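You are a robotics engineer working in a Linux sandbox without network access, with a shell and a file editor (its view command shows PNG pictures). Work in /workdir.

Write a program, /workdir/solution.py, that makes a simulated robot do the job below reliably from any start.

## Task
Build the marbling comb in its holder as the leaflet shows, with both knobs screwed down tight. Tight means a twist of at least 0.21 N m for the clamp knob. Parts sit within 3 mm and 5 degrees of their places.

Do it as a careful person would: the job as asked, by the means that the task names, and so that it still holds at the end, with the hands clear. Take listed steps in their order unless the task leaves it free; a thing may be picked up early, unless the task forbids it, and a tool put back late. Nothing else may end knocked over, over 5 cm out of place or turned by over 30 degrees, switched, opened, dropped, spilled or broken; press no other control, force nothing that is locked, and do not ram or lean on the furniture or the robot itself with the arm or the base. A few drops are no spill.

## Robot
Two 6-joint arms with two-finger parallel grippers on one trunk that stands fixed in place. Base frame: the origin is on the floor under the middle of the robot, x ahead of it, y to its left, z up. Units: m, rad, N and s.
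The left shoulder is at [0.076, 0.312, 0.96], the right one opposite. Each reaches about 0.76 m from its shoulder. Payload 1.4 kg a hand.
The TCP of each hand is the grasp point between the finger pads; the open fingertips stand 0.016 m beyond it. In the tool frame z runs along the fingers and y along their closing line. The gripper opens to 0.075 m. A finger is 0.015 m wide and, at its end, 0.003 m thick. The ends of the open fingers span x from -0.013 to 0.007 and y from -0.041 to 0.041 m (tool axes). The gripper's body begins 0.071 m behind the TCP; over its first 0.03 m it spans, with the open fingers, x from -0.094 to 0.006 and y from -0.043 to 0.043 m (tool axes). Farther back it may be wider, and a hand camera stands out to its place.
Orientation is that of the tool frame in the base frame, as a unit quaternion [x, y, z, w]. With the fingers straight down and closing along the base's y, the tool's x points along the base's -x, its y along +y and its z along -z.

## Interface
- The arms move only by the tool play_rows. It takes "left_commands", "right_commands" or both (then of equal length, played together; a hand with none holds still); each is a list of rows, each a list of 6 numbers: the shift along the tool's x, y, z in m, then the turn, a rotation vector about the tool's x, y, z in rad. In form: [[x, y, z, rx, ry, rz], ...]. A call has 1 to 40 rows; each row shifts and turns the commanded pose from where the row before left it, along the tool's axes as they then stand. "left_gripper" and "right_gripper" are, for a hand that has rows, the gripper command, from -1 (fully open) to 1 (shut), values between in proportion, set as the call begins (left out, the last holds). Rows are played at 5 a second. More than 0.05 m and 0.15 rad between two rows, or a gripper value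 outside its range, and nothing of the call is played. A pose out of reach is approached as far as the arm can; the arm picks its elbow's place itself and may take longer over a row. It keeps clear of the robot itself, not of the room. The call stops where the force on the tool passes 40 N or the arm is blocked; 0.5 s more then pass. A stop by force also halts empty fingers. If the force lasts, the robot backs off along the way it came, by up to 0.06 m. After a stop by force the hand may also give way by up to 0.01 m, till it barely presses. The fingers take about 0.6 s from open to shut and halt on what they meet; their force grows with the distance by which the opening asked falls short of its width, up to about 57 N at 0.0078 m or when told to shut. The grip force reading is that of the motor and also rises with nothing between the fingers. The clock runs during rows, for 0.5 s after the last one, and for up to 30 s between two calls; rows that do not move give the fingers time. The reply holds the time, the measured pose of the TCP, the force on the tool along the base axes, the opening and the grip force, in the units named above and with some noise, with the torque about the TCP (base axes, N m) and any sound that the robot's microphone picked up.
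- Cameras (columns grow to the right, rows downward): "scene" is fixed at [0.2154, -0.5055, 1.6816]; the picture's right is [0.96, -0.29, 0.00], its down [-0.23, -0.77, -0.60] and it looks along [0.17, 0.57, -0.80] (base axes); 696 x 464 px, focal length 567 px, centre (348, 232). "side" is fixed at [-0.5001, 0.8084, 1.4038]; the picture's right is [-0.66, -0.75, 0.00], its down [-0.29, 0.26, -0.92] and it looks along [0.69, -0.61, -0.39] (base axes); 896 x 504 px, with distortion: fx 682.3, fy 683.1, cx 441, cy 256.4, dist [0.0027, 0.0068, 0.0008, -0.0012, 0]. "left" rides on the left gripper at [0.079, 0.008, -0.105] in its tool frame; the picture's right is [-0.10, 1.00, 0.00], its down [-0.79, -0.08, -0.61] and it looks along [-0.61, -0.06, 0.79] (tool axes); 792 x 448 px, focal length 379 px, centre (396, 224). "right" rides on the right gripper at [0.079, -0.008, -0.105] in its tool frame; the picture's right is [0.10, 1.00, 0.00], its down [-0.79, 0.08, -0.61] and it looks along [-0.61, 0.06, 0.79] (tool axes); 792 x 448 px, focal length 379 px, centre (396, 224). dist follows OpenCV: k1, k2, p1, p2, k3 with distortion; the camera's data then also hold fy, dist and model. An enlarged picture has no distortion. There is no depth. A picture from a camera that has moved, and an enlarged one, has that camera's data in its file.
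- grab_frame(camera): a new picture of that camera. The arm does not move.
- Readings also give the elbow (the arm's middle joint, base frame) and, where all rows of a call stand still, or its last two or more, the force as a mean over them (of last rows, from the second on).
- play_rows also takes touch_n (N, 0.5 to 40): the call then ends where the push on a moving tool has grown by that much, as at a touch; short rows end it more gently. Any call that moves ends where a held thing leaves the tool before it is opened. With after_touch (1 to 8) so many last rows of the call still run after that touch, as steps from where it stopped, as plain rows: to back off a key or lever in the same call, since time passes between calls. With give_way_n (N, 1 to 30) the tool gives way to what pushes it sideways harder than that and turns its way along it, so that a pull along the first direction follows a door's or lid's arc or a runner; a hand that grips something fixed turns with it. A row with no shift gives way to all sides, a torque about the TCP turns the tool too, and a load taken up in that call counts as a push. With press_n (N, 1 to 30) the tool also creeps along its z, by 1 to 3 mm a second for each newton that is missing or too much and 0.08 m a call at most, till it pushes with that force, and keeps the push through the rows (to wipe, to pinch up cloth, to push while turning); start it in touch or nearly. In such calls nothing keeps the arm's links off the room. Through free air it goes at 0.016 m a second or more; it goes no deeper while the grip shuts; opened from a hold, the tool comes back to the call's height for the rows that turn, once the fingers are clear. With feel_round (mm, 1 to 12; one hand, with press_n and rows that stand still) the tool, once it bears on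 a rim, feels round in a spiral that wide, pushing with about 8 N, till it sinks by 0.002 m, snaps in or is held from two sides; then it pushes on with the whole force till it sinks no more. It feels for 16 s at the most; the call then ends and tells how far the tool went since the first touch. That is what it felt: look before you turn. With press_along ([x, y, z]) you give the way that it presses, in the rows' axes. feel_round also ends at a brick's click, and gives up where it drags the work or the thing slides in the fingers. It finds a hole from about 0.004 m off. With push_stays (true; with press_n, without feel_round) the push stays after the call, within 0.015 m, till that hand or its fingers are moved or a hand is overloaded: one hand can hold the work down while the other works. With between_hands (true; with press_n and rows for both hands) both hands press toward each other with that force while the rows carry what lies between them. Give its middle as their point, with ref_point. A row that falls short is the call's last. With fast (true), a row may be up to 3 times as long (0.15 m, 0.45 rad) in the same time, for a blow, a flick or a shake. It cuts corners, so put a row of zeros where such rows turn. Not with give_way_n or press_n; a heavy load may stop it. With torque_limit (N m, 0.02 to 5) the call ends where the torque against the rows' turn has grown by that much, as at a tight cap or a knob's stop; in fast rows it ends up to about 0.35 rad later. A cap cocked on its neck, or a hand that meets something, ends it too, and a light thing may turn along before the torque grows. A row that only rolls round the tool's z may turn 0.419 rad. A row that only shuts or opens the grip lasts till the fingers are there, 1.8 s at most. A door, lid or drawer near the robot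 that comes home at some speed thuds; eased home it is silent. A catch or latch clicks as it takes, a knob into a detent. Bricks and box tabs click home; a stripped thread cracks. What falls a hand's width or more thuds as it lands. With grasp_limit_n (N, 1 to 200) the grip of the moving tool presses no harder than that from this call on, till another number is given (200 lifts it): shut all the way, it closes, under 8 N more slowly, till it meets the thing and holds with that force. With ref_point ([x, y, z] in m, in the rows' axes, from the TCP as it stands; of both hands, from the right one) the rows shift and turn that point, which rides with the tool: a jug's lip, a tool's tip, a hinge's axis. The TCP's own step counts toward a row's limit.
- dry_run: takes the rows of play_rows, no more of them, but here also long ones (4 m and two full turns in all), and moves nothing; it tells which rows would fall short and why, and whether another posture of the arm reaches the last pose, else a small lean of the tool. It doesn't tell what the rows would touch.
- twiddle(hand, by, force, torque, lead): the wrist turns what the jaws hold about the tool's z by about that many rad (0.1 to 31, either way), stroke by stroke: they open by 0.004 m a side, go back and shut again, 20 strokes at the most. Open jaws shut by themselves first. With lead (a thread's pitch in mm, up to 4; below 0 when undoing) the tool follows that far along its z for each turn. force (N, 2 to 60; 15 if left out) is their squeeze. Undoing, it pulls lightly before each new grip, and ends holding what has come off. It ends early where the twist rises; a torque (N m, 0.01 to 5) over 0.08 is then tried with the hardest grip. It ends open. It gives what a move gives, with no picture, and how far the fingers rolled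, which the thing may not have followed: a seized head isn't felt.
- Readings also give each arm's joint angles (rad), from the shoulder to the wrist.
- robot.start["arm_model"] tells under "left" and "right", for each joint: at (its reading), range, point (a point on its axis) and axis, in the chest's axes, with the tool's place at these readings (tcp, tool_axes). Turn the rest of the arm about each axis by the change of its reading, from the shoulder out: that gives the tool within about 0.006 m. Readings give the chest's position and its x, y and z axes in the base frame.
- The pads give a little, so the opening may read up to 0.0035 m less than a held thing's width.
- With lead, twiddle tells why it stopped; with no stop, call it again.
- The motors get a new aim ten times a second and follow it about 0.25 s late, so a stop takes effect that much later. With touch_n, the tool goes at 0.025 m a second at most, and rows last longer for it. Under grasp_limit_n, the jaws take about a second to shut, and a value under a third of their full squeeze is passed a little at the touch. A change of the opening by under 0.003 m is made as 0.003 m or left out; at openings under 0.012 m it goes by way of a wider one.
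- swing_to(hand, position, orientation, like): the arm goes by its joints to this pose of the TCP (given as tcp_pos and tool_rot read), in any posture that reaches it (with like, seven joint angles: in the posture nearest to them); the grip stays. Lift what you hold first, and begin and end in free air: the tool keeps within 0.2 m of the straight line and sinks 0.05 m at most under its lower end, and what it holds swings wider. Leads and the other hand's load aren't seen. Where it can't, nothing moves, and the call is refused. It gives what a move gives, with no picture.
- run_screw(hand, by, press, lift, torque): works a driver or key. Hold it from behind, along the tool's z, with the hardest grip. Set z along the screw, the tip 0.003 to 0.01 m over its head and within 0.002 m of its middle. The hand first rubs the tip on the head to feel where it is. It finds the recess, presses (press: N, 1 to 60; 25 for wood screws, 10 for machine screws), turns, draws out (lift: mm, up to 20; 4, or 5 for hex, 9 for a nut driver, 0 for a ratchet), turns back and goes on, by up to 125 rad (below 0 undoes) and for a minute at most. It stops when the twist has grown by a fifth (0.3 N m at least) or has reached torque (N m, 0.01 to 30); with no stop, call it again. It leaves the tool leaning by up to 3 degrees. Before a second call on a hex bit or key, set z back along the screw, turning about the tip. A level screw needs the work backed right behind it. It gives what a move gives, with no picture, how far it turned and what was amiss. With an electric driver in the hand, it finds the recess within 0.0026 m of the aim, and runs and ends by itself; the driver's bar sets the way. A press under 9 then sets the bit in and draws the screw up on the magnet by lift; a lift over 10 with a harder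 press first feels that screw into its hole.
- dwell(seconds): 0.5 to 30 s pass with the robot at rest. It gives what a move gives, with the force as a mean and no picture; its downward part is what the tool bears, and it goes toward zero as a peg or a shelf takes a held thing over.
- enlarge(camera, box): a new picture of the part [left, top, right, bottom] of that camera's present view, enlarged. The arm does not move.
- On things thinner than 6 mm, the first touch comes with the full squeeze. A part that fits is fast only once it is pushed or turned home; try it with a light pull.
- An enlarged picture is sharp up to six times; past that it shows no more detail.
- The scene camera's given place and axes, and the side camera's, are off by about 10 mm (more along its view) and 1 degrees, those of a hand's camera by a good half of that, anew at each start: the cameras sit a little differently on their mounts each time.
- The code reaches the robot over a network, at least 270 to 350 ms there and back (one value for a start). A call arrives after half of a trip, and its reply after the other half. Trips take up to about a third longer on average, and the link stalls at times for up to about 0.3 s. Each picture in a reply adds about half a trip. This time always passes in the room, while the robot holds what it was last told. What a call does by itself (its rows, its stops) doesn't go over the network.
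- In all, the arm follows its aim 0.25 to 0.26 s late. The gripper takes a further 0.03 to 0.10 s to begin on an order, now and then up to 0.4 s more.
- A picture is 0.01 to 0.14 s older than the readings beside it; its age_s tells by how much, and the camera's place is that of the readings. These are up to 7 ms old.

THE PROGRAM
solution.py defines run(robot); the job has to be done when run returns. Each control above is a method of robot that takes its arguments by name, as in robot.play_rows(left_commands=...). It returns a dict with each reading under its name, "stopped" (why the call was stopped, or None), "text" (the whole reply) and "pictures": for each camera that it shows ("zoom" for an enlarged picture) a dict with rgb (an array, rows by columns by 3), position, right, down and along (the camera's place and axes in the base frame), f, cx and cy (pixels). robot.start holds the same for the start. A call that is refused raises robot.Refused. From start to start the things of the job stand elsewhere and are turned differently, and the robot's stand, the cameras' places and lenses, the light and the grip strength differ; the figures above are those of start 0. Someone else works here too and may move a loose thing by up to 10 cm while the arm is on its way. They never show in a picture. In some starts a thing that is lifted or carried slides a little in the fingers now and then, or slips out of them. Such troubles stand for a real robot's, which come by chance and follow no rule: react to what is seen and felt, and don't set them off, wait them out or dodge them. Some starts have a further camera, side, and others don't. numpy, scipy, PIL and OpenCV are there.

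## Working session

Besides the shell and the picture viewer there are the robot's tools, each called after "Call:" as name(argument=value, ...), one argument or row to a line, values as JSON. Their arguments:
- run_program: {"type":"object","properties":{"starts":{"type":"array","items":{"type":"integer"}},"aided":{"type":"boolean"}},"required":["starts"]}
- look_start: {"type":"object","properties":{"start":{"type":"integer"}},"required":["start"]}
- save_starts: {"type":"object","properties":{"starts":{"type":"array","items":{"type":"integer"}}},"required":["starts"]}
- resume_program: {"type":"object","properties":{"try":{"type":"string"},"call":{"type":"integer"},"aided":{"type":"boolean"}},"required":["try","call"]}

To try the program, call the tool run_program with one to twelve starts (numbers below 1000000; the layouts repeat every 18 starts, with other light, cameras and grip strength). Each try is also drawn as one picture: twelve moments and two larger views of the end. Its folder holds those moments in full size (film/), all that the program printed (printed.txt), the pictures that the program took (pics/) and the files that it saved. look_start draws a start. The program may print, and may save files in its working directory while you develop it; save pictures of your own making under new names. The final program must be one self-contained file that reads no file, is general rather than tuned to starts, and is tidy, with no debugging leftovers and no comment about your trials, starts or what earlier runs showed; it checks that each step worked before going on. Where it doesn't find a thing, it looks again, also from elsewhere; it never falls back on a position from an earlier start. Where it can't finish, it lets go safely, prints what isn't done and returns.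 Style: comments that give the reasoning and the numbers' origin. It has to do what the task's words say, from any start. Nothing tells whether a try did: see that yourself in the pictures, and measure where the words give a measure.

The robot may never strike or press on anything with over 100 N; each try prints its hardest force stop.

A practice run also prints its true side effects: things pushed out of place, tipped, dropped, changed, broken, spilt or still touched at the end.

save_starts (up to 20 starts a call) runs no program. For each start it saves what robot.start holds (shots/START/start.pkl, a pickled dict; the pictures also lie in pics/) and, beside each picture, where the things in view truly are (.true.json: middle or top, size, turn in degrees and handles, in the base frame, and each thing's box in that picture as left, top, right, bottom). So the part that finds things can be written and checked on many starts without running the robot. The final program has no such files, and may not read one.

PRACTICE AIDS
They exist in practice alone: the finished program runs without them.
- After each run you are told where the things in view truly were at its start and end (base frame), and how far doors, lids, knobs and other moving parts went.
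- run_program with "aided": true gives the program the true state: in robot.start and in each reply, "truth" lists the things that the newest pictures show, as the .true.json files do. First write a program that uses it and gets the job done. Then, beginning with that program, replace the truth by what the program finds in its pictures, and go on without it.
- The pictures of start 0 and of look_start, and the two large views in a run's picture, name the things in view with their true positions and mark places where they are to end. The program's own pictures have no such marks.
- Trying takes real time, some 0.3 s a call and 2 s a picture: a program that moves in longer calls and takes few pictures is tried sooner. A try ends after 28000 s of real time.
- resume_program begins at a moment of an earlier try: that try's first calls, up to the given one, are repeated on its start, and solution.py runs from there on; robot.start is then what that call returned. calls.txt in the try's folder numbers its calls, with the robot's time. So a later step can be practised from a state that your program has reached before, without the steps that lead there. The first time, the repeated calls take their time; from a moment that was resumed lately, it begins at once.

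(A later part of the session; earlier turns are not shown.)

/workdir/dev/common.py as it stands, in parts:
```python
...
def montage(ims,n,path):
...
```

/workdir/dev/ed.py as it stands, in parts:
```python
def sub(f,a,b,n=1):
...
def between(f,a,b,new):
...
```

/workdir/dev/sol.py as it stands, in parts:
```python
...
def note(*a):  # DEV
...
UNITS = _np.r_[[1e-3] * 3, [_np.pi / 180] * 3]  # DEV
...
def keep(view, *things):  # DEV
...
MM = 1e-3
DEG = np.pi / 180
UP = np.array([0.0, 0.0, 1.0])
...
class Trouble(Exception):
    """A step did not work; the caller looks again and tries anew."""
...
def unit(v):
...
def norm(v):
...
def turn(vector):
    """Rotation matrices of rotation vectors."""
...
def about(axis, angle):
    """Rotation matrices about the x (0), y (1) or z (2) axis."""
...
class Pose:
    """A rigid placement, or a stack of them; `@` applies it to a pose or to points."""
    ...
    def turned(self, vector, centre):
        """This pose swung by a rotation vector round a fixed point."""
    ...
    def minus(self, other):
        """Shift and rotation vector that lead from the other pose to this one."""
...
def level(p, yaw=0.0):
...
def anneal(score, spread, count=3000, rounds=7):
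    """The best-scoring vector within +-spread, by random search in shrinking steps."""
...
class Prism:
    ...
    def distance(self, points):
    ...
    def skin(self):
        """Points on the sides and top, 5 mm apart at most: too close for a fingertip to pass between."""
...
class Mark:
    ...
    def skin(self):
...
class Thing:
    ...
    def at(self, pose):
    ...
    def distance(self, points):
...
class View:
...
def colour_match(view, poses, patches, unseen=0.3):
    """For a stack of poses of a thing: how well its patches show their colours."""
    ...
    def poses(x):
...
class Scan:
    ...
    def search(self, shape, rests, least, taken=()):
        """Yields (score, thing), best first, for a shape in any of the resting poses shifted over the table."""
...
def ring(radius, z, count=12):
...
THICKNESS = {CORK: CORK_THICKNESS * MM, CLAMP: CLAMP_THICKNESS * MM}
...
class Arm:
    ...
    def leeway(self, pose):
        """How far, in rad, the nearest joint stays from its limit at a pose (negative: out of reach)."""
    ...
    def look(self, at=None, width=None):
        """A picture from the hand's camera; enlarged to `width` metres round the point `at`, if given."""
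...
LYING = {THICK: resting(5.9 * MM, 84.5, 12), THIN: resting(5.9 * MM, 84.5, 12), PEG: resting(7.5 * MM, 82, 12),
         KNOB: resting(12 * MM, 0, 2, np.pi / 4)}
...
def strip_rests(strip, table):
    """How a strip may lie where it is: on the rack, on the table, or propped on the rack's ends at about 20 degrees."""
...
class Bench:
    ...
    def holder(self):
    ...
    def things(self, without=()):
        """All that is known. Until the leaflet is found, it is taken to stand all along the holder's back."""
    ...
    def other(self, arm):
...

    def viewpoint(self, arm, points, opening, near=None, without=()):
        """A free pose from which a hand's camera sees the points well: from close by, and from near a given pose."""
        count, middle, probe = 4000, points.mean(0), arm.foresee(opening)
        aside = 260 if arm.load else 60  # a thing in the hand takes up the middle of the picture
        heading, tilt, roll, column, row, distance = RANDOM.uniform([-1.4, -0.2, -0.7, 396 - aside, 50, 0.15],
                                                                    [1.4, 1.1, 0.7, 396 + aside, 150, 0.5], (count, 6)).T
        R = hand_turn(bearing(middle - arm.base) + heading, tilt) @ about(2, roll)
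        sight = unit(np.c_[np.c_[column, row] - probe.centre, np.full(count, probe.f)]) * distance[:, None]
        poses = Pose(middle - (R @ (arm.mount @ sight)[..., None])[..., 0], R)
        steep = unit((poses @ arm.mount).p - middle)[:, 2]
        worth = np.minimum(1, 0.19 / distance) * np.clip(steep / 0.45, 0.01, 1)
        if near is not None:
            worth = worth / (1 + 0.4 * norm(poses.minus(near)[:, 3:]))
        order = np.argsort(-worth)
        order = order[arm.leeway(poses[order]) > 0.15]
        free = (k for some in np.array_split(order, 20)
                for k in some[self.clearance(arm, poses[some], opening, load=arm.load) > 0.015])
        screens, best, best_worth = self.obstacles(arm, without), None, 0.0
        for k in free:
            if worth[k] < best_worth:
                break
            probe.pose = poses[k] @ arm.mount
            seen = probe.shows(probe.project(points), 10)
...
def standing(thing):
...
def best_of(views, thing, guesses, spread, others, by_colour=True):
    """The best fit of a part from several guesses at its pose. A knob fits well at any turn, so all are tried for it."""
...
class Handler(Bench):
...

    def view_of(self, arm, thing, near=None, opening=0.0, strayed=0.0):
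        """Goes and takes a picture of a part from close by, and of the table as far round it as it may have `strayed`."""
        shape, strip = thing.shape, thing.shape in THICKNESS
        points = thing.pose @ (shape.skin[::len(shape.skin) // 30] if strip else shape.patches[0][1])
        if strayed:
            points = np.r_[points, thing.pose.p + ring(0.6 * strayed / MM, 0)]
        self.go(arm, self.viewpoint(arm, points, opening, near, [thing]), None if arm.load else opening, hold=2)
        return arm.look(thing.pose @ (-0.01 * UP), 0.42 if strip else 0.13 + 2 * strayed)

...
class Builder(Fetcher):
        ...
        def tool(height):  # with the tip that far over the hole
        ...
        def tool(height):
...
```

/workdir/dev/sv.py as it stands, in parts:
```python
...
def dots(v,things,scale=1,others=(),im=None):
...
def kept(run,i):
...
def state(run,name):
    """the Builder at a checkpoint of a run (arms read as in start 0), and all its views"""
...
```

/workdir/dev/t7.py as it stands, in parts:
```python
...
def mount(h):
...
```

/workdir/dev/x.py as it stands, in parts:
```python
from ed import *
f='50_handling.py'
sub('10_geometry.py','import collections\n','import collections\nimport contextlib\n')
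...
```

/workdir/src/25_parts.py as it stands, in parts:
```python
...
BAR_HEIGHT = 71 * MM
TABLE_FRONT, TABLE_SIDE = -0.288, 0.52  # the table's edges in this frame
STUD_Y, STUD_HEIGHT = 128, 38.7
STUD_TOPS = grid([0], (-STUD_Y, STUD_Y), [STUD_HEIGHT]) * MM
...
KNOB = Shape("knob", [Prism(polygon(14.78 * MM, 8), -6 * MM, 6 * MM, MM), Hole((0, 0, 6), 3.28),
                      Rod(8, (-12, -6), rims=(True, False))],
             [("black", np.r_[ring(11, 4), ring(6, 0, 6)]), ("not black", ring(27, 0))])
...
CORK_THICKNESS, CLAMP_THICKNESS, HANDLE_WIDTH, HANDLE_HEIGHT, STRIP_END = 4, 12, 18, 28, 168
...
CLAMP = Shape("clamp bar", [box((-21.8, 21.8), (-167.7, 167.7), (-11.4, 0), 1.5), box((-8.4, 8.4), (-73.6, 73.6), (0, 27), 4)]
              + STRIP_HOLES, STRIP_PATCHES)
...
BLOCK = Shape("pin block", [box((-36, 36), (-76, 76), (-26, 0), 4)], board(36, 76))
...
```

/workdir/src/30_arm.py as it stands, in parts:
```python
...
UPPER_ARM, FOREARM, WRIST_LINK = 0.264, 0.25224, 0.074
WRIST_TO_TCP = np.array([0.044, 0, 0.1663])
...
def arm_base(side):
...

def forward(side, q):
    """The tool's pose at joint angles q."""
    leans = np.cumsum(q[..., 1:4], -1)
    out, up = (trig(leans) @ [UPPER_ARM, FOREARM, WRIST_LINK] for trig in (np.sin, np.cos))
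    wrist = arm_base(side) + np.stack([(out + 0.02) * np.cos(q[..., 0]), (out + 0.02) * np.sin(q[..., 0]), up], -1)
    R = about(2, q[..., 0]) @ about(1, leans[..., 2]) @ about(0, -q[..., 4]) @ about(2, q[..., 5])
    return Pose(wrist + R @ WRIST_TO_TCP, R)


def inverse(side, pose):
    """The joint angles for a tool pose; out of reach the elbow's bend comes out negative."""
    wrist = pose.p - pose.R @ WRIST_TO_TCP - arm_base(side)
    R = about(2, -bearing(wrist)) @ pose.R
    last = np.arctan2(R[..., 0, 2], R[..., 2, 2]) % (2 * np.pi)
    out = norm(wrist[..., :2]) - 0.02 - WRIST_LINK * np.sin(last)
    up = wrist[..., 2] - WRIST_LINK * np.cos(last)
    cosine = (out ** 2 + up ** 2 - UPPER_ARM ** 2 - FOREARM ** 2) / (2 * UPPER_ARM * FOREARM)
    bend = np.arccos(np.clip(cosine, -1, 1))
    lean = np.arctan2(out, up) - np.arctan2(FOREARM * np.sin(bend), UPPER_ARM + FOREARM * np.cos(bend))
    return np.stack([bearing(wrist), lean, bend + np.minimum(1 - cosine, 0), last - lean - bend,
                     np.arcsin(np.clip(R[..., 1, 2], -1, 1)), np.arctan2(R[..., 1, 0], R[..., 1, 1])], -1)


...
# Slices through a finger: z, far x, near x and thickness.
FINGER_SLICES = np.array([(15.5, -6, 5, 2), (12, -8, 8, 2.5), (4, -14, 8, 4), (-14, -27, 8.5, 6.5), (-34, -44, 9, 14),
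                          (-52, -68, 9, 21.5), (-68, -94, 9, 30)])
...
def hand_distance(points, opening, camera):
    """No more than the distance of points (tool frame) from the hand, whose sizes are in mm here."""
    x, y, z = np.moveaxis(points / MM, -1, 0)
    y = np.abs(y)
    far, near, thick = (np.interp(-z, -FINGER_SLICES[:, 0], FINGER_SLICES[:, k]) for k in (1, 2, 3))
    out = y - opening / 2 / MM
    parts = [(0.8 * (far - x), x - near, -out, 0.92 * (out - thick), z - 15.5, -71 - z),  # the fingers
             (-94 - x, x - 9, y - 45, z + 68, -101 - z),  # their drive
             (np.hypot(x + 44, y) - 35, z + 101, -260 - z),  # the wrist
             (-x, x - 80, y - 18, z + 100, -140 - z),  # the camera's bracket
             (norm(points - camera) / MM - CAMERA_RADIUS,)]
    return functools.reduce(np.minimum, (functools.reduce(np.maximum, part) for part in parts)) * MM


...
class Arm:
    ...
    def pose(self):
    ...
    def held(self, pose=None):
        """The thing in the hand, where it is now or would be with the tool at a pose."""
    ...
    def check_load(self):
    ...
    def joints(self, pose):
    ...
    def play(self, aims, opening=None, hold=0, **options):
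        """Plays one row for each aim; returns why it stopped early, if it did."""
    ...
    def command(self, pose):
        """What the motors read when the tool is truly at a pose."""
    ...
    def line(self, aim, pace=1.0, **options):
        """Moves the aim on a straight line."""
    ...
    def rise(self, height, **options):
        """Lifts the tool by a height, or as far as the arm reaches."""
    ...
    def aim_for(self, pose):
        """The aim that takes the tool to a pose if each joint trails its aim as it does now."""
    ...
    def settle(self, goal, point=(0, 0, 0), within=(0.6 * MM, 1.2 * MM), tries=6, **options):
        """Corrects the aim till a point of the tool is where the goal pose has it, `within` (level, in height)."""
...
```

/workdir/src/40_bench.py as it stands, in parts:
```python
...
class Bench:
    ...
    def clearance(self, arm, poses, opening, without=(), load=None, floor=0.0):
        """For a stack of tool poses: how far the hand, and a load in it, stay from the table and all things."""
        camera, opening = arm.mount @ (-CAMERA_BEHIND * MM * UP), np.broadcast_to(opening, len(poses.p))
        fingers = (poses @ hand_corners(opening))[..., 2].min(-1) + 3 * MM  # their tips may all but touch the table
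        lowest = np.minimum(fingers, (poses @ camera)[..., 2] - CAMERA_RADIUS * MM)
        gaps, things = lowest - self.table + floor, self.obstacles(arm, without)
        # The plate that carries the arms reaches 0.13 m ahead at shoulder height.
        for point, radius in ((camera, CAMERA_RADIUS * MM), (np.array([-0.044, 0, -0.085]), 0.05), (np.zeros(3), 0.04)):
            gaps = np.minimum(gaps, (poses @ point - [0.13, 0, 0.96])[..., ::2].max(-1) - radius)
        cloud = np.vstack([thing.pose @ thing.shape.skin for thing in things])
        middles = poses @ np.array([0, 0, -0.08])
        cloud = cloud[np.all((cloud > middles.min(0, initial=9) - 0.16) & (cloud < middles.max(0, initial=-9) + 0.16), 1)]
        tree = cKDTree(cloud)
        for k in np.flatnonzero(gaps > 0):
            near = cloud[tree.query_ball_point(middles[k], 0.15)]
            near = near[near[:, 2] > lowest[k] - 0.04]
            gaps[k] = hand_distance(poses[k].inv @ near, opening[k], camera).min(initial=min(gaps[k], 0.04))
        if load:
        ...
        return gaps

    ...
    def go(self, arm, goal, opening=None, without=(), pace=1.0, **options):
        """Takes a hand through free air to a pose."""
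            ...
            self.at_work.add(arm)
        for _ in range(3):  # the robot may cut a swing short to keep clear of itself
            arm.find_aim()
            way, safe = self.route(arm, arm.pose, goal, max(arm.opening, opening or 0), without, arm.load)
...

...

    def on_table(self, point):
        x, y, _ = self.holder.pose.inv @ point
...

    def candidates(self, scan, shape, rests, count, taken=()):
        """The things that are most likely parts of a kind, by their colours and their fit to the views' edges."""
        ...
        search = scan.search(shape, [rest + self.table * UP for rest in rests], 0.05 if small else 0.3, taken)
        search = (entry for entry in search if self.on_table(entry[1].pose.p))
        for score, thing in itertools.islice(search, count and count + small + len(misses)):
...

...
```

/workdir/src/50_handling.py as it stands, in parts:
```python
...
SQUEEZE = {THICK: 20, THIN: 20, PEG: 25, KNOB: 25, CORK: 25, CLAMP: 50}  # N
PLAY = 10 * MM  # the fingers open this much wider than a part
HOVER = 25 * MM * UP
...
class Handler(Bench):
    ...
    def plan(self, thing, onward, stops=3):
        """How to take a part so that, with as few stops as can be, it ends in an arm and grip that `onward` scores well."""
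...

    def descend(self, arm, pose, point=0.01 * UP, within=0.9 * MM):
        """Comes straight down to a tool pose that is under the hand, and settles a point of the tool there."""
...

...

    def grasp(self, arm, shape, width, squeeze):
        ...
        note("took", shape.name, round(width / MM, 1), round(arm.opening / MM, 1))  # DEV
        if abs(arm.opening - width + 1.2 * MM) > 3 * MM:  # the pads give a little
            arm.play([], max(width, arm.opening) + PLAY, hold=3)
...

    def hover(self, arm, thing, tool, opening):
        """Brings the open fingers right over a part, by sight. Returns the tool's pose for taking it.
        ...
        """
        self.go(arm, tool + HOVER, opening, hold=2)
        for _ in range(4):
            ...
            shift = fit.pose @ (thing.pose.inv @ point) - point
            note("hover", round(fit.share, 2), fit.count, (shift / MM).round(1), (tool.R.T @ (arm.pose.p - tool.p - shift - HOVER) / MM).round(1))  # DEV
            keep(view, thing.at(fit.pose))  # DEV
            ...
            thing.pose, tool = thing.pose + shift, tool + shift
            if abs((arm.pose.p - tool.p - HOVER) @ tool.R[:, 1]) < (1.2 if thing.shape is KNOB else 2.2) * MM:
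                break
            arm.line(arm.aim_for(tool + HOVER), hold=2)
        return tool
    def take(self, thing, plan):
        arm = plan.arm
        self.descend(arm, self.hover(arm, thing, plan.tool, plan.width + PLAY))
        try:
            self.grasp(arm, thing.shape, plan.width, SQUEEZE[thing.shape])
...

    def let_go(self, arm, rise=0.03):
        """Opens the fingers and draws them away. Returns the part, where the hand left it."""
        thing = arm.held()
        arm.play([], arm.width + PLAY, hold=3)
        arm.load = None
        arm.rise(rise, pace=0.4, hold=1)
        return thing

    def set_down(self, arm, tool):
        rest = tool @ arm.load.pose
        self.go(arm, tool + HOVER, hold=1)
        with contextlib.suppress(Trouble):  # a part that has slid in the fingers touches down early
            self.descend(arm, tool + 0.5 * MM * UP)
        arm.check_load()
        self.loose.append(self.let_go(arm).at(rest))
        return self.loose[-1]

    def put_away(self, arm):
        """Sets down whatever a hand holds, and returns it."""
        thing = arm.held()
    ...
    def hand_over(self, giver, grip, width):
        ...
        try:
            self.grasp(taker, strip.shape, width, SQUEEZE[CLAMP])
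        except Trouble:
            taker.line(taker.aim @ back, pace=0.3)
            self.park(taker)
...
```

```bash
cd /workdir/dev; cat dry.py; cat fake.py | head -120; cat all.sh; cat ed.py; cat t44.py | head -40
```

```text
"""whole job on a kinematic stand-in, with beliefs taken as true"""
from sv import *
import sol,traceback,os
def dry(L,first=0,last=99,verbose=False,hook=None):
    b,V=work(L); out=[]; st=dict(clock=0,calls=0,strokes=0,worst=(1,''),lee=(1,''),ctx='',looks=0)
    class Rob:
        class Refused(Exception): pass
        def play_rows(s,**k):
            h=[h for h in SIDE if h+'_commands' in k][0]; a=b.arms[h]; rows=np.array(k[h+'_commands']); r=dict(a.reply)
            assert len(rows)<=40 and norm(rows[:,:3]).max()<=.05 and norm(rows[:,3:]).max()<=.15,rows
            T=a.read; P=[]
            for row in rows: T=T@Pose(row[:3],turn(row[3:])); P.append(T)
            P=Pose([p.p for p in P],[p.R for p in P]); q=inverse(h,P); true=forward(h,q+a.offsets)
            if h+'_gripper' in k: r[h+'_opening']=(1-k[h+'_gripper'])*.0375
            who=[f.name for f in traceback.extract_stack() if f.name not in('play','line','swing','shift','play_rows')][-2:]
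            lee=a.leeway(true).min(); st['lee']=min(st['lee'],(round(float(lee),2),who,st['ctx']))
            if 'grasp' not in who:
                gap=b.clearance(a,true,max(r[h+'_opening'],a.width if a.load else 0)).min(); st['worst']=min(st['worst'],(round(float(gap),4),who,st['ctx']))
                if gap<0.001 and verbose: print('GAP',round(gap/MM,1),who,st['ctx'])
            r[h+'_tcp_pos']=T.p; r[h+'_tool_rot']=Rotation.from_matrix(T.R.copy()).as_quat(); r['stopped']=None; r['text']=''
            st['clock']+=.2*len(rows)+.9; st['calls']+=1; r['clock']=st['clock']
            if 'torque_limit' in k:
                st['strokes']+=1
                if st['strokes']%3==0: r['stopped']='torque'; T=P[0]; r[h+'_tcp_pos']=T.p; r[h+'_tool_rot']=Rotation.from_matrix(T.R.copy()).as_quat()
            r[h+'_torque']=[0,0,1.0 if 'tighten' in who and st['strokes'] and st['strokes']%3==0 and len(rows)==4 else 0]
            return r
    for a in b.arms.values():
        a.robot=Rob(); a.read=a.aim=a.command(spot(a.side,0.28,0.43,0.98,10,12)); a.opening=0.0
        a.reply=dict(a.reply,**{a.side+'_opening':0.0})
    def look(a,at=None,width=None): st['clock']+=.6; st['looks']+=1; v=a.foresee(); v.number=0; return v
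    def grasp(s,arm,shape,width,squeeze): arm.play([],width-.5*MM,hold=3); arm.width=arm.opening
    def inspect(s,arm,thing,near=None,opening=0.0,strayed=0.0):
        if strayed:
            thing.pose=Pose(st['end'],about(2,RANDOM.uniform(-1,1))@thing.pose.R)
        real(s,arm,thing,near,opening,strayed)
    def stroke(s,*a,**k):
        r=realstroke(s,*a,**k)
        if r: st['end']=r.end
        return r
    def note(*a):
        if a[0]=='STEP': st['ctx']=f'{a[1]}'
        if verbose and a[0] in('viewpoint','PLAN','STROKE','ROOM','STEP','TROUBLE','face','meeting'): print(*a)
        if a[0]=='PLAN' and (a[3]<.5 or a[-1] is not None): out.append(f'{st["ctx"]}:{a[1][:5]}{a[2][0]}{a[3]}'+('>' if a[-1] is not None else ''))
        if a[0]=='STROKE': out.append(f'~{a[1][0]}{a[2]}')
        if a[0]=='ROOM': out.append(f'T{a[2]}:{a[4]-a[3]}')
        if a[0]=='TROUBLE':
            out.append(f'!!{st["ctx"]} {a[1]} '+'/'.join(f.name for f in traceback.extract_tb(a[1].__traceback__)[1:])); st['b']=b
            if os.environ.get('STOP'): pickle.dump(dict(arms={h:(x.read,x.aim,x.opening,x.load and (x.load.shape.name,x.load.pose),x.width) for h,x in b.arms.items()},loose=[(t.shape.name,t.pose) for t in b.loose],fitted=[(t.shape.name,t.pose) for t in b.fitted],at_work=[x.side for x in b.at_work]),open(f'/workdir/v/stop{L}.pkl','wb')); raise SystemError
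    real,realstroke=Handler.inspect,Fetcher.stroke
    sol.note=note; sol.keep=lambda *a:0; sol.checkpoint=lambda *a:0; Arm.look=look; Builder.grasp=grasp; Builder.inspect=inspect; Builder.stroke=stroke
    sol.locate=lambda views,thing,*a,**k:Fit(thing.pose,1.,100,1.,None); sol.colour_match=lambda v,p,*a,**k:np.ones(p.p.shape[:-1]) if p.p.ndim>1 else 1.0; sol.anneal=lambda f,s,*a,**k:(np.zeros(len(s)),0)
    b.survey=lambda:0; b.find_things=lambda v:0; sol.FIRST[0]=first
    places=list(PLACES0)
    for shape,at in places[:first]:
        b.loose.remove(b.find(shape)); b.fitted.append(Thing(shape,b.holder.pose@Pose(np.array(at)*MM)))
    sol.PLACES=places[:last]; t0=time.time()
    if hook: hook(b,st)
    try: left=b.build(); b.withdraw()
    except SystemError: left='stopped'
    except Exception: left=traceback.format_exc()[-700:]
    print(L,left or 'ok',f'{st["clock"]:.0f}s {st["calls"]}c {st["looks"]}v cpu{time.time()-t0:.0f}',' '.join(out),'GAP',st['worst'],'LEE',st['lee'],flush=True)
    return b
PLACES0=list(PLACES)
if __name__=='__main__':
    import os
    sol.print=lambda *a:0
    for L in map(int,sys.argv[1:]): dry(L,int(os.environ.get('F',0)),int(os.environ.get('T',99)),bool(os.environ.get('VV')))

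def reload(L):
    b,V=work(L); d=pickle.load(open(f'/workdir/v/stop{L}.pkl','rb')); S={x.name:x for x in vars(sol).values() if isinstance(x,Shape)}; T=lambda t:t and Thing(S[t[0]],t[1])
    for h,(r,aim,o,l,w) in d['arms'].items(): a=b.arms[h]; a.read,a.aim,a.opening,a.load,a.width=r,aim,o,T(l),w
    b.loose=list(map(T,d['loose'])); b.fitted=list(map(T,d['fitted'])); b.at_work={b.arms[h] for h in d['at_work']}
    return b
"""a kinematic stand-in for the robot, to catch errors before a real try"""
from sv import *
class Fake:
    Refused=RuntimeError
    def __init__(s,start=0):
        s.start=load_start(start); s.r=dict(s.start); s.r['stopped']=None; s.T={h:Pose(s.r[h+'_tcp_pos'],Rotation.from_quat(s.r[h+'_tool_rot']).as_matrix()) for h in SIDE}; s.log=[]
    def play_rows(s,**k):
        for h in SIDE:
            for row in k.get(h+'_commands',()):
                assert norm(np.array(row[:3]))<=.05*(3 if k.get('fast') else 1) and norm(np.array(row[3:]))<=.15*(3 if k.get('fast') else 1),row
                s.T[h]=s.T[h]@Pose(row[:3],turn(row[3:])); s.r['clock']+=.2
            if h+'_gripper' in k: s.r[h+'_opening']=(1-k[h+'_gripper'])*.0375
            s.r[h+'_tcp_pos']=s.T[h].p; s.r[h+'_tool_rot']=Rotation.from_matrix(s.T[h].R.copy()).as_quat()
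        s.r['clock']+=.85; return dict(s.r)
    def grab_frame(s,camera):
        C=s.T[camera]@nominal_mount(camera); p=dict(s.start['pictures'][camera]); p.update(position=C.p,right=C.R[:,0],down=C.R[:,1],along=C.R[:,2]); s.log.append((camera,s.T[camera])); return dict(pictures={camera:p})
#!/bin/bash
cd /workdir/dev; (OMP_NUM_THREADS=1 python $1 0 1 2 3 4 5 6 7 8 > o1.txt 2>&1 &  OMP_NUM_THREADS=1 python $1 9 10 11 12 13 14 15 16 17 > o2.txt 2>&1; wait); cat o1.txt o2.txt
def sub(f,a,b,n=1):
    f='/workdir/src/'+f; s=open(f).read(); assert s.count(a)>=1,(f,a); open(f,'w').write(s.replace(a,b) if n==0 else s.replace(a,b,n))
def between(f,a,b,new):
    f='/workdir/src/'+f; s=open(f).read(); i=s.index(a); j=s.index(b,i) if b else len(s); open(f,'w').write(s[:i]+new+s[j:])
import re,glob,sys
sys.path.insert(0,'/workdir/dev')
from sol import *
import numpy as np
def links(side,q):
    leans=np.cumsum(q[1:4]); out=np.cumsum(np.sin(leans)*[UPPER_ARM,FOREARM,WRIST_LINK])+0.02; up=np.cumsum(np.cos(leans)*[UPPER_ARM,FOREARM,WRIST_LINK])
    return arm_base(side)+np.c_[out*np.cos(q[0]),out*np.sin(q[0]),up]
for f in sorted(glob.glob('/workdir/runs/02[01]_start*/log.txt')):
    L=open(f).read().split('\n'); seen=set()
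    for i,l in enumerate(L):
        if l.startswith('STOP'):
            side=L[i-1].split()[1]
            t=' '.join(L[i:i+18])
            p=re.search(side+r'_tcp_pos: (\[.*?\])',t); r=re.search(side+r'_tool_rot: (\[.*?\])',t)
            if not p: continue
            P=Pose(eval(p[1]),Rotation.from_quat(eval(r[1])).as_matrix())
            if 'torque grew' in L[i-1] or 'touch' in L[i-1] or 'push' in L[i-1]: continue
            key=tuple(P.p.round(2))
            if key in seen: continue
            seen.add(key)
            q=inverse(side,P)
            print(f[14:25],side,L[i-1].split()[2],P.p,'q',q.round(2),'links',links(side,q)[1:].round(3).tolist(),'cam',(P@nominal_mount(side).p).round(3), L[i-1][150:230])
print()
for f in sorted(glob.glob('/workdir/runs/02[01]_start*/log.txt')):
    L=open(f).read().split('\n')
    for i,l in enumerate(L):
        if l.startswith('face') and L[i+1].startswith('meeting'):
            v=[float(x) for x in re.findall(r'-?\d+\.?\d*',l)]; m=[float(x) for x in re.findall(r'-?\d+\.?\d*',L[i+1])]
            giver=L[i+2].split()[1]; side='left' if giver=='right' else 'right'
            took=[x for x in L[i:i+80] if x.startswith('took')][0]
            for roll in (-90,90):
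                R=hand_turn(v[3]*DEG,90*DEG)@about(2,roll*DEG)
                if round(R[2,1])==v[4]: break
            T=level(m[:3],m[3]*DEG)@Pose(np.array(v[:3])*MM,R)@Pose(-0.05*UP)
            q=inverse(side,T)
            print(f[14:25],side,took,'q',q.round(2),'links',links(side,q)[1:].round(3).tolist(), (T@nominal_mount(side).p).round(3))
```

```bash
cd /workdir; cp -r src src_021; cd dev; cat > p1.py <<'EOF'
from ed import *
# A
between('30_arm.py','def forward(side, q):','def inverse(', '''def link_ends(side, q):
    """The elbow, the forearm's end and the wrist's middle at joint angles q."""
    leans = np.cumsum(q[..., 1:4], -1)
    out, up = (np.cumsum(trig(leans) * [UPPER_ARM, FOREARM, WRIST_LINK], -1) for trig in (np.sin, np.cos))
    return arm_base(side) + np.stack([(out + 0.02) * np.cos(q[..., :1]), (out + 0.02) * np.sin(q[..., :1]), up], -1)


def forward(side, q):
    """The tool's pose at joint angles q."""
    R = about(2, q[..., 0]) @ about(1, q[..., 1:4].sum(-1)) @ about(0, -q[..., 4]) @ about(2, q[..., 5])
    return Pose(link_ends(side, q)[..., 2, :] + R @ WRIST_TO_TCP, R)


''')
sub('40_bench.py','''        cloud = np.vstack([thing.pose @ thing.shape.skin for thing in things])
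''','''        # Its foot reaches 0.15 m ahead up to a height of 0.85 m, and the robot keeps the wrist's joints 63 mm from that.
        wrist = link_ends(arm.side, arm.joints(poses))[:, 1:, ::2]
        gaps = np.minimum(gaps, norm((wrist - [0.15, 0.85]).clip(0)).min(-1) - 0.063)
        cloud = np.vstack([thing.pose @ thing.shape.skin for thing in things])
''')
# F
between('30_arm.py','FINGER_SLICES = ','CAMERA_RADIUS','''FINGER_SLICES = np.array([(15.5, -6, 5, 2), (12, -8, 8, 2.5), (4, -14, 8, 4), (-14, -28, 8.5, 6.5), (-34, -47, 9, 14),
                          (-50, -74, 9, 22), (-51, -94, 9, 23), (-68, -94, 9, 23)])
''')
sub('30_arm.py','''             (-94 - x, x - 9, y - 45, z + 68, -101 - z),  # their drive
''','''             (-94 - x, x - 9, -out, out - 23, z + 51, -71 - z),  # their carriages
             (-94 - x, x - 9, y - 45, z + 68, -101 - z),  # their drive
''')
# B
sub('50_handling.py','''if abs(arm.opening - width + 1.2 * MM) > 3 * MM:''','''if abs(arm.opening - width + 1.2 * MM) > min(3 * MM, width / 2):''')
sub('50_handling.py','''        try:
            self.grasp(taker, strip.shape, width, SQUEEZE[CLAMP])
''','''        try:
            if norm(taker.pose.p - tool.p) > 5 * MM:
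                raise Trouble(f"the {taker.side} hand does not get to the {strip.shape.name}")
            self.grasp(taker, strip.shape, width, SQUEEZE[CLAMP])
''')
# E
between('50_handling.py','    def let_go(','    def put_away','''    def let_go(self, arm, rise=0.03):
        """Opens the fingers and draws them away. Returns the part, where the hand left it."""
        thing, height = arm.held(), arm.pose.p[2] + rise + HANDLE_HEIGHT * MM * (arm.load.shape is CLAMP)
        arm.play([], arm.width + PLAY, hold=3)
        arm.load = None
        arm.rise(height - arm.pose.p[2], pace=0.4, hold=1)
        return thing

    def set_down(self, arm, tool):
        rest = tool @ arm.load.pose
        self.go(arm, tool + HOVER, hold=1)
        with contextlib.suppress(Trouble):  # a part that has slid in the fingers touches down early
            self.descend(arm, tool + 3 * MM * UP, within=1.5 * MM)
        arm.line(arm.command(arm.pose + -4.5 * MM * UP), hold=2)  # with no strain left that would make the hand jump
        arm.check_load()
        self.loose.append(self.let_go(arm).at(rest))
        return self.loose[-1]

''')
sub('40_bench.py','''        for _ in range(3):  # the robot may cut a swing short to keep clear of itself
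''','''        if opening is not None and self.clearance(arm, arm.pose[None], opening)[0] < 6 * MM and opening < arm.opening - 3 * MM:
            arm.rise(0.03, pace=0.4)  # else the closing fingers would catch what they have just let go
        for _ in range(3):  # the robot may cut a swing short to keep clear of itself
''')
# G
between('40_bench.py','    def on_table(','    def candidates','''    def may_lie(self, thing):
        """Whether a thing is on the table and not behind the leaflet, and a raised knob has a block under it."""
        (x, y, z), (behind, aside, _) = (frame.pose.inv @ thing.pose.p for frame in (self.holder, self.leaflet))
        blocks = [block.distance(thing.pose.p[None])[0] for block in self.loose if block.shape is BLOCK]
        afloat = thing.shape is KNOB and z + BAR_HEIGHT > 25 * MM and min(blocks, default=1) > 14 * MM
        return TABLE_FRONT < x < TABLE_BACK and y < TABLE_SIDE and (behind < 0 or abs(aside) > 0.21) and not afloat

''')
sub('40_bench.py','if self.on_table(entry[1].pose.p))','if self.may_lie(entry[1]))')
sub('25_parts.py','''TABLE_FRONT, TABLE_SIDE = -0.288, 0.52  # the table's edges in this frame''','''TABLE_FRONT, TABLE_SIDE = -0.288, 0.52  # the table's edges in this frame
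TABLE_BACK = 0.2  # and how far back on it anything can be reached''')
# J
between('50_handling.py','    def descend(','    def grasp(','''    def descend(self, arm, pose, point=0.01 * UP, within=0.9 * MM, up=UP):
        """Comes straight down to a tool pose that is under the hand, and settles a point of the tool there."""
        def gap():
            return arm.pose @ point - pose @ point

        arm.settle(pose + gap() @ up * up, point, (2 * MM, 5 * MM), 2)
        for _ in range(3):  # the joints' friction can pass for a touch
            if not arm.line(arm.aim_for(pose + 2 * MM * up), pace=0.3, hold=2, touch_n=12):
                break
        if norm(gap()) < 8 * MM:
            arm.settle(pose, point, (within, 0.9 * MM), 5)
        if norm(gap()) > within + 3 * MM:
            raise Trouble(f"something is in the way of the {arm.side} hand")

''')
sub('50_handling.py','def hover(self, arm, thing, tool, opening):','def hover(self, arm, thing, tool, opening, above):')
sub('50_handling.py','self.go(arm, tool + HOVER, opening, hold=2)','self.go(arm, tool + above, opening, hold=2)')
sub('50_handling.py','tool.p - shift - HOVER','tool.p - shift - above')
sub('50_handling.py','if abs((arm.pose.p - tool.p - HOVER) @','if abs((arm.pose.p - tool.p - above) @')
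sub('50_handling.py','arm.line(arm.aim_for(tool + HOVER), hold=2)','arm.line(arm.aim_for(tool + above), hold=2)')
sub('50_handling.py','''        arm = plan.arm
        self.descend(arm, self.hover(arm, thing, plan.tool, plan.width + PLAY))
''','''        arm, above = plan.arm, 0.035 * thing.pose.R[:, 2] if thing.shape is CLAMP else HOVER  # along its tall handle
        self.descend(arm, self.hover(arm, thing, plan.tool, plan.width + PLAY, above), up=unit(above))
''')
EOF
python p1.py; cd ..; python build.py lib; cat dev/sv.py | head -120; for s in 54 56 63 65 70; do echo == $s; grep -n -B3 -A1 "not where it was" runs/021_start$s/log.txt | grep -E "view [0-9]|inspect|TROUBLE" | cut -c1-170 | head -20; done
```

```text
from common import *
import sys,time
from sol import *
def mkview(rgb,pose,f=379.3,cx=396,cy=224,white=None):
    return View(dict(rgb=rgb,f=f,cx=cx,cy=cy,right=[1,0,0],down=[0,1,0],along=[0,0,1],position=[0,0,0]),pose,white)
def survey(s):
    d=pickle.load(open(glob.glob(f'/workdir/runs/00[89]_start{s}/survey.pkl')[0],'rb')); V=[]
    for r in d['views']:
        v=mkview(r['rgb'],Pose(r['p'],r['R'])); v.covered=np.unpackbits(r['covered']).reshape(448,792)>0; v.side=r['side']; V.append(v)
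    return level(d['x'][:3],d['x'][3]),V
def top(V,z,x0=0.25,x1=0.85,y0=-0.55,y1=0.55,res=0.002):
    xs=np.arange(x1,x0,-res); ys=np.arange(y1,y0,-res); X=grid(xs,ys,[z]); C=[]; W=[]
    for v in V:
        uv=v.project(X); ok=v.shows(uv); c=v.sample('rgb',uv)/v.white*190; d=X-v.pose.p
        C.append(c); W.append(ok*(np.abs(d[:,2])/norm(d))**8/norm(d)**2)
    C=np.array(C); W=np.array(W); W=(W/(W.max(0)+1e-12))**6
    return np.clip((C*W[...,None]).sum(0)/(W.sum(0)[:,None]+1e-9),0,255).astype(np.uint8).reshape(len(xs),len(ys),3)
def dots(v,things,scale=1,others=(),im=None):
    im=cv2.resize(np.clip((v.rgb/65025.)**.75*255,0,255).astype(np.uint8),None,fx=scale,fy=scale,interpolation=cv2.INTER_CUBIC) if im is None else im
    for t in things:
        P,T=outline(v,t,others)
        for uv in v.project(t.pose@P): cv2.circle(im,tuple(int(round(x)) for x in ((uv+0.5)*scale-0.5)*8),5,(0,255,0),-1,cv2.LINE_AA,3)
    return im
def crop(v,things,X,w,size=(390,300)):
    k=size[0]/(v.f*w/norm(X-v.pose.p)); c=v.project(X); M=np.array([[k,0,size[0]/2-k*c[0]],[0,k,size[1]/2-k*c[1]]])
    im=cv2.warpAffine(np.clip((v.rgb/65025.)**.7*255,0,255).astype(np.uint8),M,size,flags=cv2.INTER_CUBIC)
    for t in things:
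        P,T=outline(v,t)
        for uv in v.project(t.pose@P): cv2.circle(im,tuple(int(round(x)) for x in (M@np.r_[uv,1])*8),6,(0,255,0),-1,cv2.LINE_AA,3)
    return im
def zooms(path):
    d=pickle.load(open(path,'rb')); V=[]
    for r in d['views']:
        v=mkview(r['rgb'],Pose(r['p'],r['R']),r['f'],*(r['c']+.5),white=r['white']); h,w=r['rgb'].shape[:2]; v.covered=np.unpackbits(r['covered'])[:h*w].reshape(h,w)>0; v.side=r['side']; V.append(v)
    return level(d['x'][:3],d['x'][3]),V
def shapefit(views,make,x0,sig,pose,spread,reaches=(10,6,4,3,3),others=(),free=0.0006):
    """make(x)->solids ; joint fit of shape, pose and a small per-view image shift"""
    x=np.array(x0,float); n=len(x); sig=np.array(sig,float); spread=np.array(spread,float); y=np.zeros(6); sh=np.zeros((len(views),2))
    def P(y): return pose.turned(y[3:],pose.p)+y[:3]
    for reach in reaches:
        th=Thing(Shape('',make(x)),P(y)); rows=[]
        for k,v in enumerate(views):
            eye=th.pose.inv@v.pose.p; sl=max(1,v.f/379/2.5)
            def pts(x): return [np.concatenate(c) for c in zip(*[e for s in make(x) for e in s.edges(eye)])]
            p,t=pts(x); W=th.pose@p; seen=v.shows(v.project(W),3)&~th.hides(v.pose.p,W,-0.3*MM)
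            for o in others: seen&=~o.hides(v.pose.p,W)
            if seen.sum()<10: continue
            c0=v.centre.copy(); v.centre=c0+sh[k]
            nrm,pl,st=find_edges(v,W[seen],t[seen]@th.pose.R.T,reach*sl); f0=(v.project(W[seen])*nrm).sum(1); J=np.zeros((seen.sum(),n+6+2*len(views)))
            for i in range(n):
                for e in (1e-4,-1e-4):
                    q=pts(x+e*np.eye(n)[i])[0]
                    if len(q)==len(p): J[:,i]=((v.project(th.pose@q[seen])*nrm).sum(1)-f0)/e; break
            for i in range(6): J[:,n+i]=((v.project(P(y+1e-6*np.eye(6)[i])@p[seen])*nrm).sum(1)-f0)/1e-6
            J[:,n+6+2*k:n+8+2*k]=nrm; v.centre=c0
            rows.append((J/sl,(pl-f0[:,None])/sl,st))
        J,G,S=map(np.concatenate,zip(*rows)); d=np.zeros(J.shape[1])
        s=np.r_[sig,spread,np.repeat([free*v.f/norm(v.pose.p-pose.p) for v in views],2)]; cur=np.r_[x-x0,y,sh.ravel()]
        for it in range(1,8):
            w_=max(.8,reach*.6**it); g=G-(J@d)[:,None]; W=np.minimum(S/12,1)/(1+(g/w_)**2)**2; pk=np.arange(len(g)),W.argmax(1)
            A=J.T*W[pk]/w_**2; d+=np.linalg.solve(A@J+np.diag(s**-2.),A@g[pk]-(cur+d)/s**2)
        x+=d[:n]; y+=d[n:n+6]; sh+=d[n+6:].reshape(-1,2)
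    print('share',round(np.mean((np.abs(g[pk])<1.2)&(S[pk]>0)),2),'x',x.round(2),'p',P(y).p,'rot',(turn_vector(P(y).R)/DEG).round(1))
    return Thing(Shape('',make(x)),P(y)),sh
def replay(run):
    """all hand views of a run, as recorded (pose by the calibration of that moment)"""
    recs=pickle.load(open(run+'/views.pkl','rb')); fs=[f for f in sorted(glob.glob(run+'/pics/*.png'),key=lambda f:int(f.split('/')[-1].split('_')[0])) if not f.split('/')[-1].startswith('000') and 'scene' not in f and 'side' not in f]
    assert len(fs)>=len(recs),(len(fs),len(recs))
    class L:
        def __len__(s): return len(recs)
        def __getitem__(s,i):
            r=recs[i]; v=View(load_pic(fs[i]),Pose(r['p'],r['R']),r['white']); v.side,v.angles,v.opening=r['side'],r['angles'],r['opening']
            v.mount=Pose(*r['mount']) if 'mount' in r else nominal_mount(v.side)
            v.covered=finger_cover(v,v.mount,v.opening); return v
    return L()
class _R: start=load_start(0)
def bench(layout):
    """a Bench as after the survey of that layout, and its views"""
    path=sorted(glob.glob(f'/workdir/runs/01[1-3]_start{layout+18}/survey.pkl'))[-1]; H,V=zooms(path); d=pickle.load(open(path,'rb'))
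    b=Bench(_R); b.calibration.holder=H
    for h,(o,p,R,w) in d['arms'].items(): a=b.arms[h]; a.offsets,a.mount,a.white=o,Pose(p,R),w
    b.x=d['x']; return b,V
LAYOUTS=[k for k in range(18) if glob.glob(f'/workdir/runs/01[1-3]_start{k+18}/survey.pkl')]
def work(layout):
    """a Work with the things found (cached), and the survey's views"""
    b,V=bench(layout); b.__class__=globals().get('Builder',Handler); S={x.name:x for x in (THICK,THIN,PEG,KNOB,CORK,CLAMP,BLOCK,RACK,LEAFLET)}
    T=[Thing(S[n],Pose(p,R)) for n,p,R in pickle.load(open(f'/workdir/v/things{layout}.pkl','rb'))]
    b.loose,b.leaflet=T[:-1],T[-1]; return b,V
SHAPES={x.name:x for x in list(globals().values()) if isinstance(x,Shape)}
def sheet(run,picks=None,n=3,out='/workdir/v/k.png',scale=.8,over=True):
    """the kept views of a run with their fitted things drawn in"""
    if not run.startswith('/'): run=glob.glob(f'/workdir/runs/{run.replace("_","_start")}')[0]
    K=pickle.load(open(run+'/kept.pkl','rb')); L=replay(run); ims=[]
    K=K if picks is None else K[picks] if isinstance(picks,slice) else [k for k in K if k[0] in picks]
    for i,ts in K:
        v=L[i]; T=[Thing(SHAPES[a],Pose(p,R)) for a,p,R in ts if a in SHAPES]
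        im=dots(v,T if over else [],scale*792/v.size[0])[::-1,::-1].copy(); cv2.putText(im,str(i),(5,20),0,.7,(255,0,255),2); ims.append(im)
    montage(ims,n,out); return [k[0] for k in K]
def kept(run,i):
    run=glob.glob(f'/workdir/runs/{run.replace("_","_start")}')[0]; K=pickle.load(open(run+'/kept.pkl','rb'))
    return replay(run)[i],[Thing(SHAPES[a],Pose(p,R)) for j,ts in K if j==i for a,p,R in ts]
class _Rob:
    Refused=RuntimeError; calls=0
    def __init__(s): s.start=load_start(0)
    def dwell(s,**k): return dict(load_start(0))
def state(run,name):
    """the Builder at a checkpoint of a run (arms read as in start 0), and all its views"""
    r=glob.glob(f'/workdir/runs/{run.replace("_","_start")}')[0]; b=restore(Builder,_Rob(),pickle.load(open(f'{r}/state_{name}.pkl','rb')))
    for a in b.arms.values(): a.read=a.aim
    return b,replay(r)
== 54
182-view 27
183-inspect guide peg 0.61 197 0.26 [  1.3   1.6   0.5  -3.8   1.5 163.1] at [ 31.3 215.9   7.8]
184:TROUBLE a guide peg is not where it was persist:2317/insert:2030/fetch_for:1949/fetch:1902/inspect:1628
== 56
252-view 32
253-inspect guide peg 0.54 117 0.44 [ 4.   2.2  2.4 -0.7  1.   2.4] at [-52.1  10.8   9.8]
254:TROUBLE a guide peg is not where it was persist:2317/insert:2030/fetch_for:1949/fetch:1900/inspect:1628
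942-view 136
943-inspect cork strip 0.26 37 0.5 [ -0.3   9.6   8.5 -20.   -1.2   0.4] at [-106.3 -265.    18.6]
944:TROUBLE a cork strip is not where it was persist:2317/lay:2140/fetch_strip:2130/fetch:1900/inspect:1628
== 63
207-view 29
208-inspect guide peg 0.08 24 0.0 [-18.6  38.8   0.    0.2   0.1 -64.4] at [ 73.4 349.5   8.3]
209:TROUBLE a guide peg is not where it was persist:2317/insert:2030/fetch_for:1949/fetch:1906/rake:1888/inspect:1628
442-view 55
443-inspect knob 0.44 108 0.85 [ 5.1 -4.9 -0.1 -0.5 -0.3 11.7] at [ 106.3 -283.4    7.5]
444:TROUBLE a knob is not where it was persist:2317/bring_knobs_near:2162/fetch:1902/inspect:1628
== 65
446-view 56
447-inspect knob 0.14 21 0.61 [ -6.3  -6.6  -0.1  -0.1   0.  147.8] at [  47.3 -176.9   11.3]
448:TROUBLE a knob is not where it was persist:2317/bring_knobs_near:2162/fetch:1906/rake:1888/inspect:1628
525-view 67
526-inspect knob 0.13 33 0.76 [10.  -1.7  2.6  0.  -0.2 -0.5] at [278.4 178.7  39.4]
527:TROUBLE a knob is not where it was persist:2317/bring_knobs_near:2162/fetch:1902/inspect:1628
589-view 78
590-inspect knob 0.22 54 0.64 [-1.3 -4.4  2.2  0.1 -0.   9.7] at [  32.4 -218.8   39.6]
591:TROUBLE a knob is not where it was persist:2317/bring_knobs_near:2162/fetch:1900/inspect:1628
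660-view 90
661-inspect clamp bar 0.44 153 0.77 [ -2.1  -6.9  -3.5  -6.5 -26.2   1.5] at [-116.2 -386.5   21.1]
662:TROUBLE a clamp bar is not where it was persist:2317/bring_knobs_near:2162/fetch:1906/rake:1873/fetch:1902/inspect:1628
732-view 102
733-inspect clamp bar 0.15 46 0.46 [ -3.9 -13.   -0.9   0.4   1.5  -1.4] at [-133.3 -405.8   11.7]
734:TROUBLE a clamp bar is not where it was persist:2317/bring_knobs_near:2162/fetch:1906/rake:1873/fetch:1902/inspect:1628
798-view 113
799-inspect knob 0.07 17 0.49 [-1.2 -0.8 -0.   0.   0.5 26.2] at [222.9 175.2  38. ]
800:TROUBLE a knob is not where it was persist:2317/bring_knobs_near:2162/fetch:1902/inspect:1628
== 70
139-view 22
140-inspect guide peg 0.42 140 0.4 [  5.4   0.6   0.1  -1.5   1.9 -91.7] at [-232.7 -254.2    7.6]
141:TROUBLE a guide peg is not where it was persist:2317/insert:2030/fetch_for:1949/fetch:1900/inspect:1628
404-view 53
405-inspect knob 0.15 18 0.45 [ -8.9  36.7   0.4   0.1  -0.1 110.7] at [78.  70.  12.9]
406:TROUBLE a knob is not where it was persist:2317/bring_knobs_near:2162/fetch:1906/rake:1888/inspect:1628
510-view 66
511-inspect knob 0.39 95 0.64 [ 5.5  7.8 -1.1  0.   0.1 -1.1] at [65.9 79.3 11.5]
512:TROUBLE a knob is not where it was persist:2317/bring_knobs_near:2162/fetch:1902/inspect:1628
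576-view 77
577-inspect knob 0.37 77 0.8 [-1.4  6.  -1.6  0.6 -0.2 36.9] at [66.2 78.6  9.3]
578:TROUBLE a knob is not where it was persist:2317/bring_knobs_near:2162/fetch:1902/inspect:1628
643-view 88
644-inspect knob 0.1 23 0.52 [-2.8  0.2 -0.4  0.5  0.1 29.5] at [216.  170.9  38.1]
645:TROUBLE a knob is not where it was persist:2317/bring_knobs_near:2162/fetch:1902/inspect:1628
711-view 99
712-inspect knob 0.0 0 0.0 [ 0.   0.   0.  -0.1  0.5 22.5] at [57.2 17.6 37.5]
713:TROUBLE a knob is not where it was persist:2317/bring_knobs_near:2162/fetch:1902/inspect:1628
780-view 110
781-inspect knob 0.37 70 0.67 [  8.2   8.2  -1.4   0.1   0.5 -11.2] at [ 59.3 105.4  33.9]
```

```bash
cd /workdir/dev; cat > p1.py <<'EOF'
from ed import *
between('50_handling.py','    def view_of(','    def descend(','''    def view_of(self, arm, thing, near=None, opening=0.0, strayed=0.0, shun=None):
        """Goes and takes a picture of a part from close by, and of the table as far round it as it may have `strayed`."""
        shape, strip = thing.shape, thing.shape in THICKNESS
        points = thing.pose @ (shape.skin[::len(shape.skin) // 30] if strip else shape.patches[0][1])
        if strayed:
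            points = np.r_[points, thing.pose.p + ring(0.6 * strayed / MM, 0)]
        self.go(arm, self.viewpoint(arm, points, opening, near, shun, [thing]), None if arm.load else opening, hold=2)
        return arm.look(thing.pose @ (-0.01 * UP), 0.42 if strip else 0.13 + 2 * strayed)

    def identify(self, view, thing, strayed, others):
        """A loose part's pose in a view, up to `strayed` from where it was, or None."""
        shape, pose = thing.shape, thing.pose

        def moved(x):
            return thing.pose.turned(x[..., 2:] * UP, thing.pose.p) + x * [1, 1, 0]

        def likeness(x):  # what is known to be another part of its kind does not count
            twins = sum(norm(moved(x).p - other.pose.p) < 0.02 for other in others if other.shape is shape)
            return colour_match(view, moved(x), shape.patches) - norm(x[:, :2]) - twins

        if strayed:
            pose = moved(anneal(likeness, [strayed, strayed, np.pi])[0])
        if shape in THICKNESS:
            guesses = sorted(strip_rests(thing, self.table), key=lambda rest: norm((rest.minus(pose) * [1, 1, 1, 0.03, 0.03, 0])))
            guesses, spread = guesses + [pose], [3, 4, 1.5, 0.4, 1.5, 0.7]
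        elif shape is KNOB:
            guesses, spread = [pose @ level((0, 0, 0), a * DEG) for a in (0, 22.5)], [2, 2, 0.7, 0.3, 0.3, 6]
        elif standing(thing):
            guesses, spread = [pose], [2, 2, 0.7, 1.5, 1.5, 0]
        else:  # from afar the head is found more surely than the way that the shaft points
            guesses, spread = [pose.turned(a * DEG * UP, pose.p) for a in (0, 45, -45, 90, -90, 135, -135, 180)], [0.7, 2, 2, 9, 1, 0]
        best = best_of([view], thing, guesses, spread, others)
        colour = colour_match(view, best.pose, shape.patches[:1], unseen=0.6)
        note("inspect", shape.name, round(best.share, 2), best.count, round(colour, 2), (best.pose.minus(thing.pose) / UNITS).round(1), "at", (self.holder.pose.inv @ best.pose.p / MM + 71 * UP).round(1), strayed)  # DEV
        keep(view, thing.at(best.pose))  # DEV
        return best.pose if best.share > (0.66 if colour > 0.25 else 0.85) and best.count > 25 else None

    def inspect(self, arm, thing, near=None, opening=0.0, strayed=0.0):
        """Finds a loose part anew. One that lies alone is sought farther round if need be, and then from elsewhere."""
        alone, eye = thing.shape is KNOB or thing.shape in LYING and not standing(thing), None
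        for wider in (0, 0.07)[:1 + alone]:
            view = self.view_of(arm, thing, None if wider else near, opening, strayed + wider, eye)
            others, eye = self.things([thing]) + ([arm.held()] if arm.load else []), view.pose.p
            for more in (0, 0.03)[:1 + alone]:
                pose = self.identify(view, thing, strayed + wider + more, others)
                if pose:
                    thing.pose = pose
                    return
        self.misses.append(thing)
        raise Trouble(f"a {thing.shape.name} is not where it was")

''')
sub('40_bench.py','''    def viewpoint(self, arm, points, opening, near=None, without=()):
        """A free pose from which a hand's camera sees the points well: from close by, and from near a given pose."""''','''    def viewpoint(self, arm, points, opening, near=None, shun=None, without=()):
        """A free pose from which a hand's camera sees the points well: close by, `near` a tool pose, and not from `shun`."""''')
sub('40_bench.py','''        order = np.argsort(-worth)
        order = order[arm.leeway(poses[order]) > 0.15]''','''        if shun is not None:
            worth = worth * np.clip(norm(poses @ arm.mount.p - shun) / 0.12, 0.2, 1)
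        order = np.argsort(-worth)
        order = order[arm.leeway(poses[order]) > 0.15]''')
EOF
python p1.py; cd ..; python build.py lib; cd dev; cat > t47.py <<'EOF'
from sv import *
import sol,re
sol.note=lambda *a:print('   ',*a); sol.keep=lambda *a:0
ims=[]
for run,views in dict(a54=[27],a56=[32],a63=[29,55],a65=[56,78],a70=[22,53,66,77,110]).items():
    run='021_'+run[1:]; b,V=state(run,'survey'); log=open(glob.glob(f'/workdir/runs/{run.replace("_","_start")}')[0]+'/log.txt').read()
    for i in views:
        v,(t,)=kept(run,i); l=re.search(rf'view {i}\ninspect.*?\[(.*?)\]',log); d=np.array(l[1].split(),float)*UNITS
        prior=t.at(Pose(t.pose.p-d[:3],turn(-d[3:])@t.pose.R)); print(run,i,t.shape.name)
        if t.shape is KNOB: prior.pose=level(np.r_[prior.pose.p[:2],b.table+.012],prior.pose.yaw)
        p=b.identify(v,prior,0.03+(0.04 if v.f<700 else 0),[b.holder,b.leaflet])
        im=dots(v,[t.at(p)] if p else [],.6*792/v.size[0])[::-1,::-1].copy(); cv2.putText(im,f'{run} {i}',(5,20),0,.7,(255,0,255),2); ims.append(im)
montage(ims,3,'/workdir/v/k.png')
EOF
python t47.py
```

```text
021_54 27 guide peg
    inspect guide peg 0.6 195 0.25 [  1.4   1.6   0.5  -2.8   0.6 163. ] at [ 31.4 215.9   7.8] 0.03
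021_56 32 guide peg
    inspect guide peg 0.57 123 0.44 [ 4.3  2.4  1.9 -0.6  1.2  2.4] at [-51.8  10.9   9.3] 0.03
021_63 29 guide peg
    inspect guide peg 0.13 25 0.0 [-14.8  46.9   0.1   3.6  -1.2  45.9] at [ 77.  357.7   8.4] 0.03
021_63 55 knob
    inspect knob 0.95 213 0.98 [  5.9  -5.3  -0.3  -0.1  -0.1 -39.8] at [ 107.1 -283.8   11.7] 0.03
021_65 56 knob
    inspect knob 0.16 29 0.71 [ -4.  -12.6  -0.3   0.1  -0.1  41. ] at [  49.4 -182.9   11.7] 0.03
021_65 78 knob
    inspect knob 0.88 198 0.98 [ 21.4  29.4  -0.2   0.2  -0.2 -63.7] at [  55.9 -185.5   11.8] 0.03
021_70 22 guide peg
    inspect guide peg 0.35 80 0.43 [ 3.   7.  -0.1 -0.   0.8 -0.2] at [-235.3 -248.     7.5] 0.03
021_70 53 knob
    inspect knob 0.21 20 0.4 [-15.6  44.5  -1.   -0.1  -0.  -80.9] at [71.1 77.6 11. ] 0.03
021_70 66 knob
    inspect knob 0.31 68 0.88 [   2.9   26.5    0.1   -0.1   -0.2 -127.9] at [62.6 97.9 12.1] 0.03
021_70 77 knob
    inspect knob 0.4 77 0.83 [-2.8 14.2 -0.5  0.1  0.1 -8.7] at [64.5 86.8 11.5] 0.03
021_70 110 knob
    inspect knob 0.39 62 0.73 [ 11.4 -12.   -0.   -0.1   0.2 -52. ] at [63.3 85.3 12. ] 0.03
```

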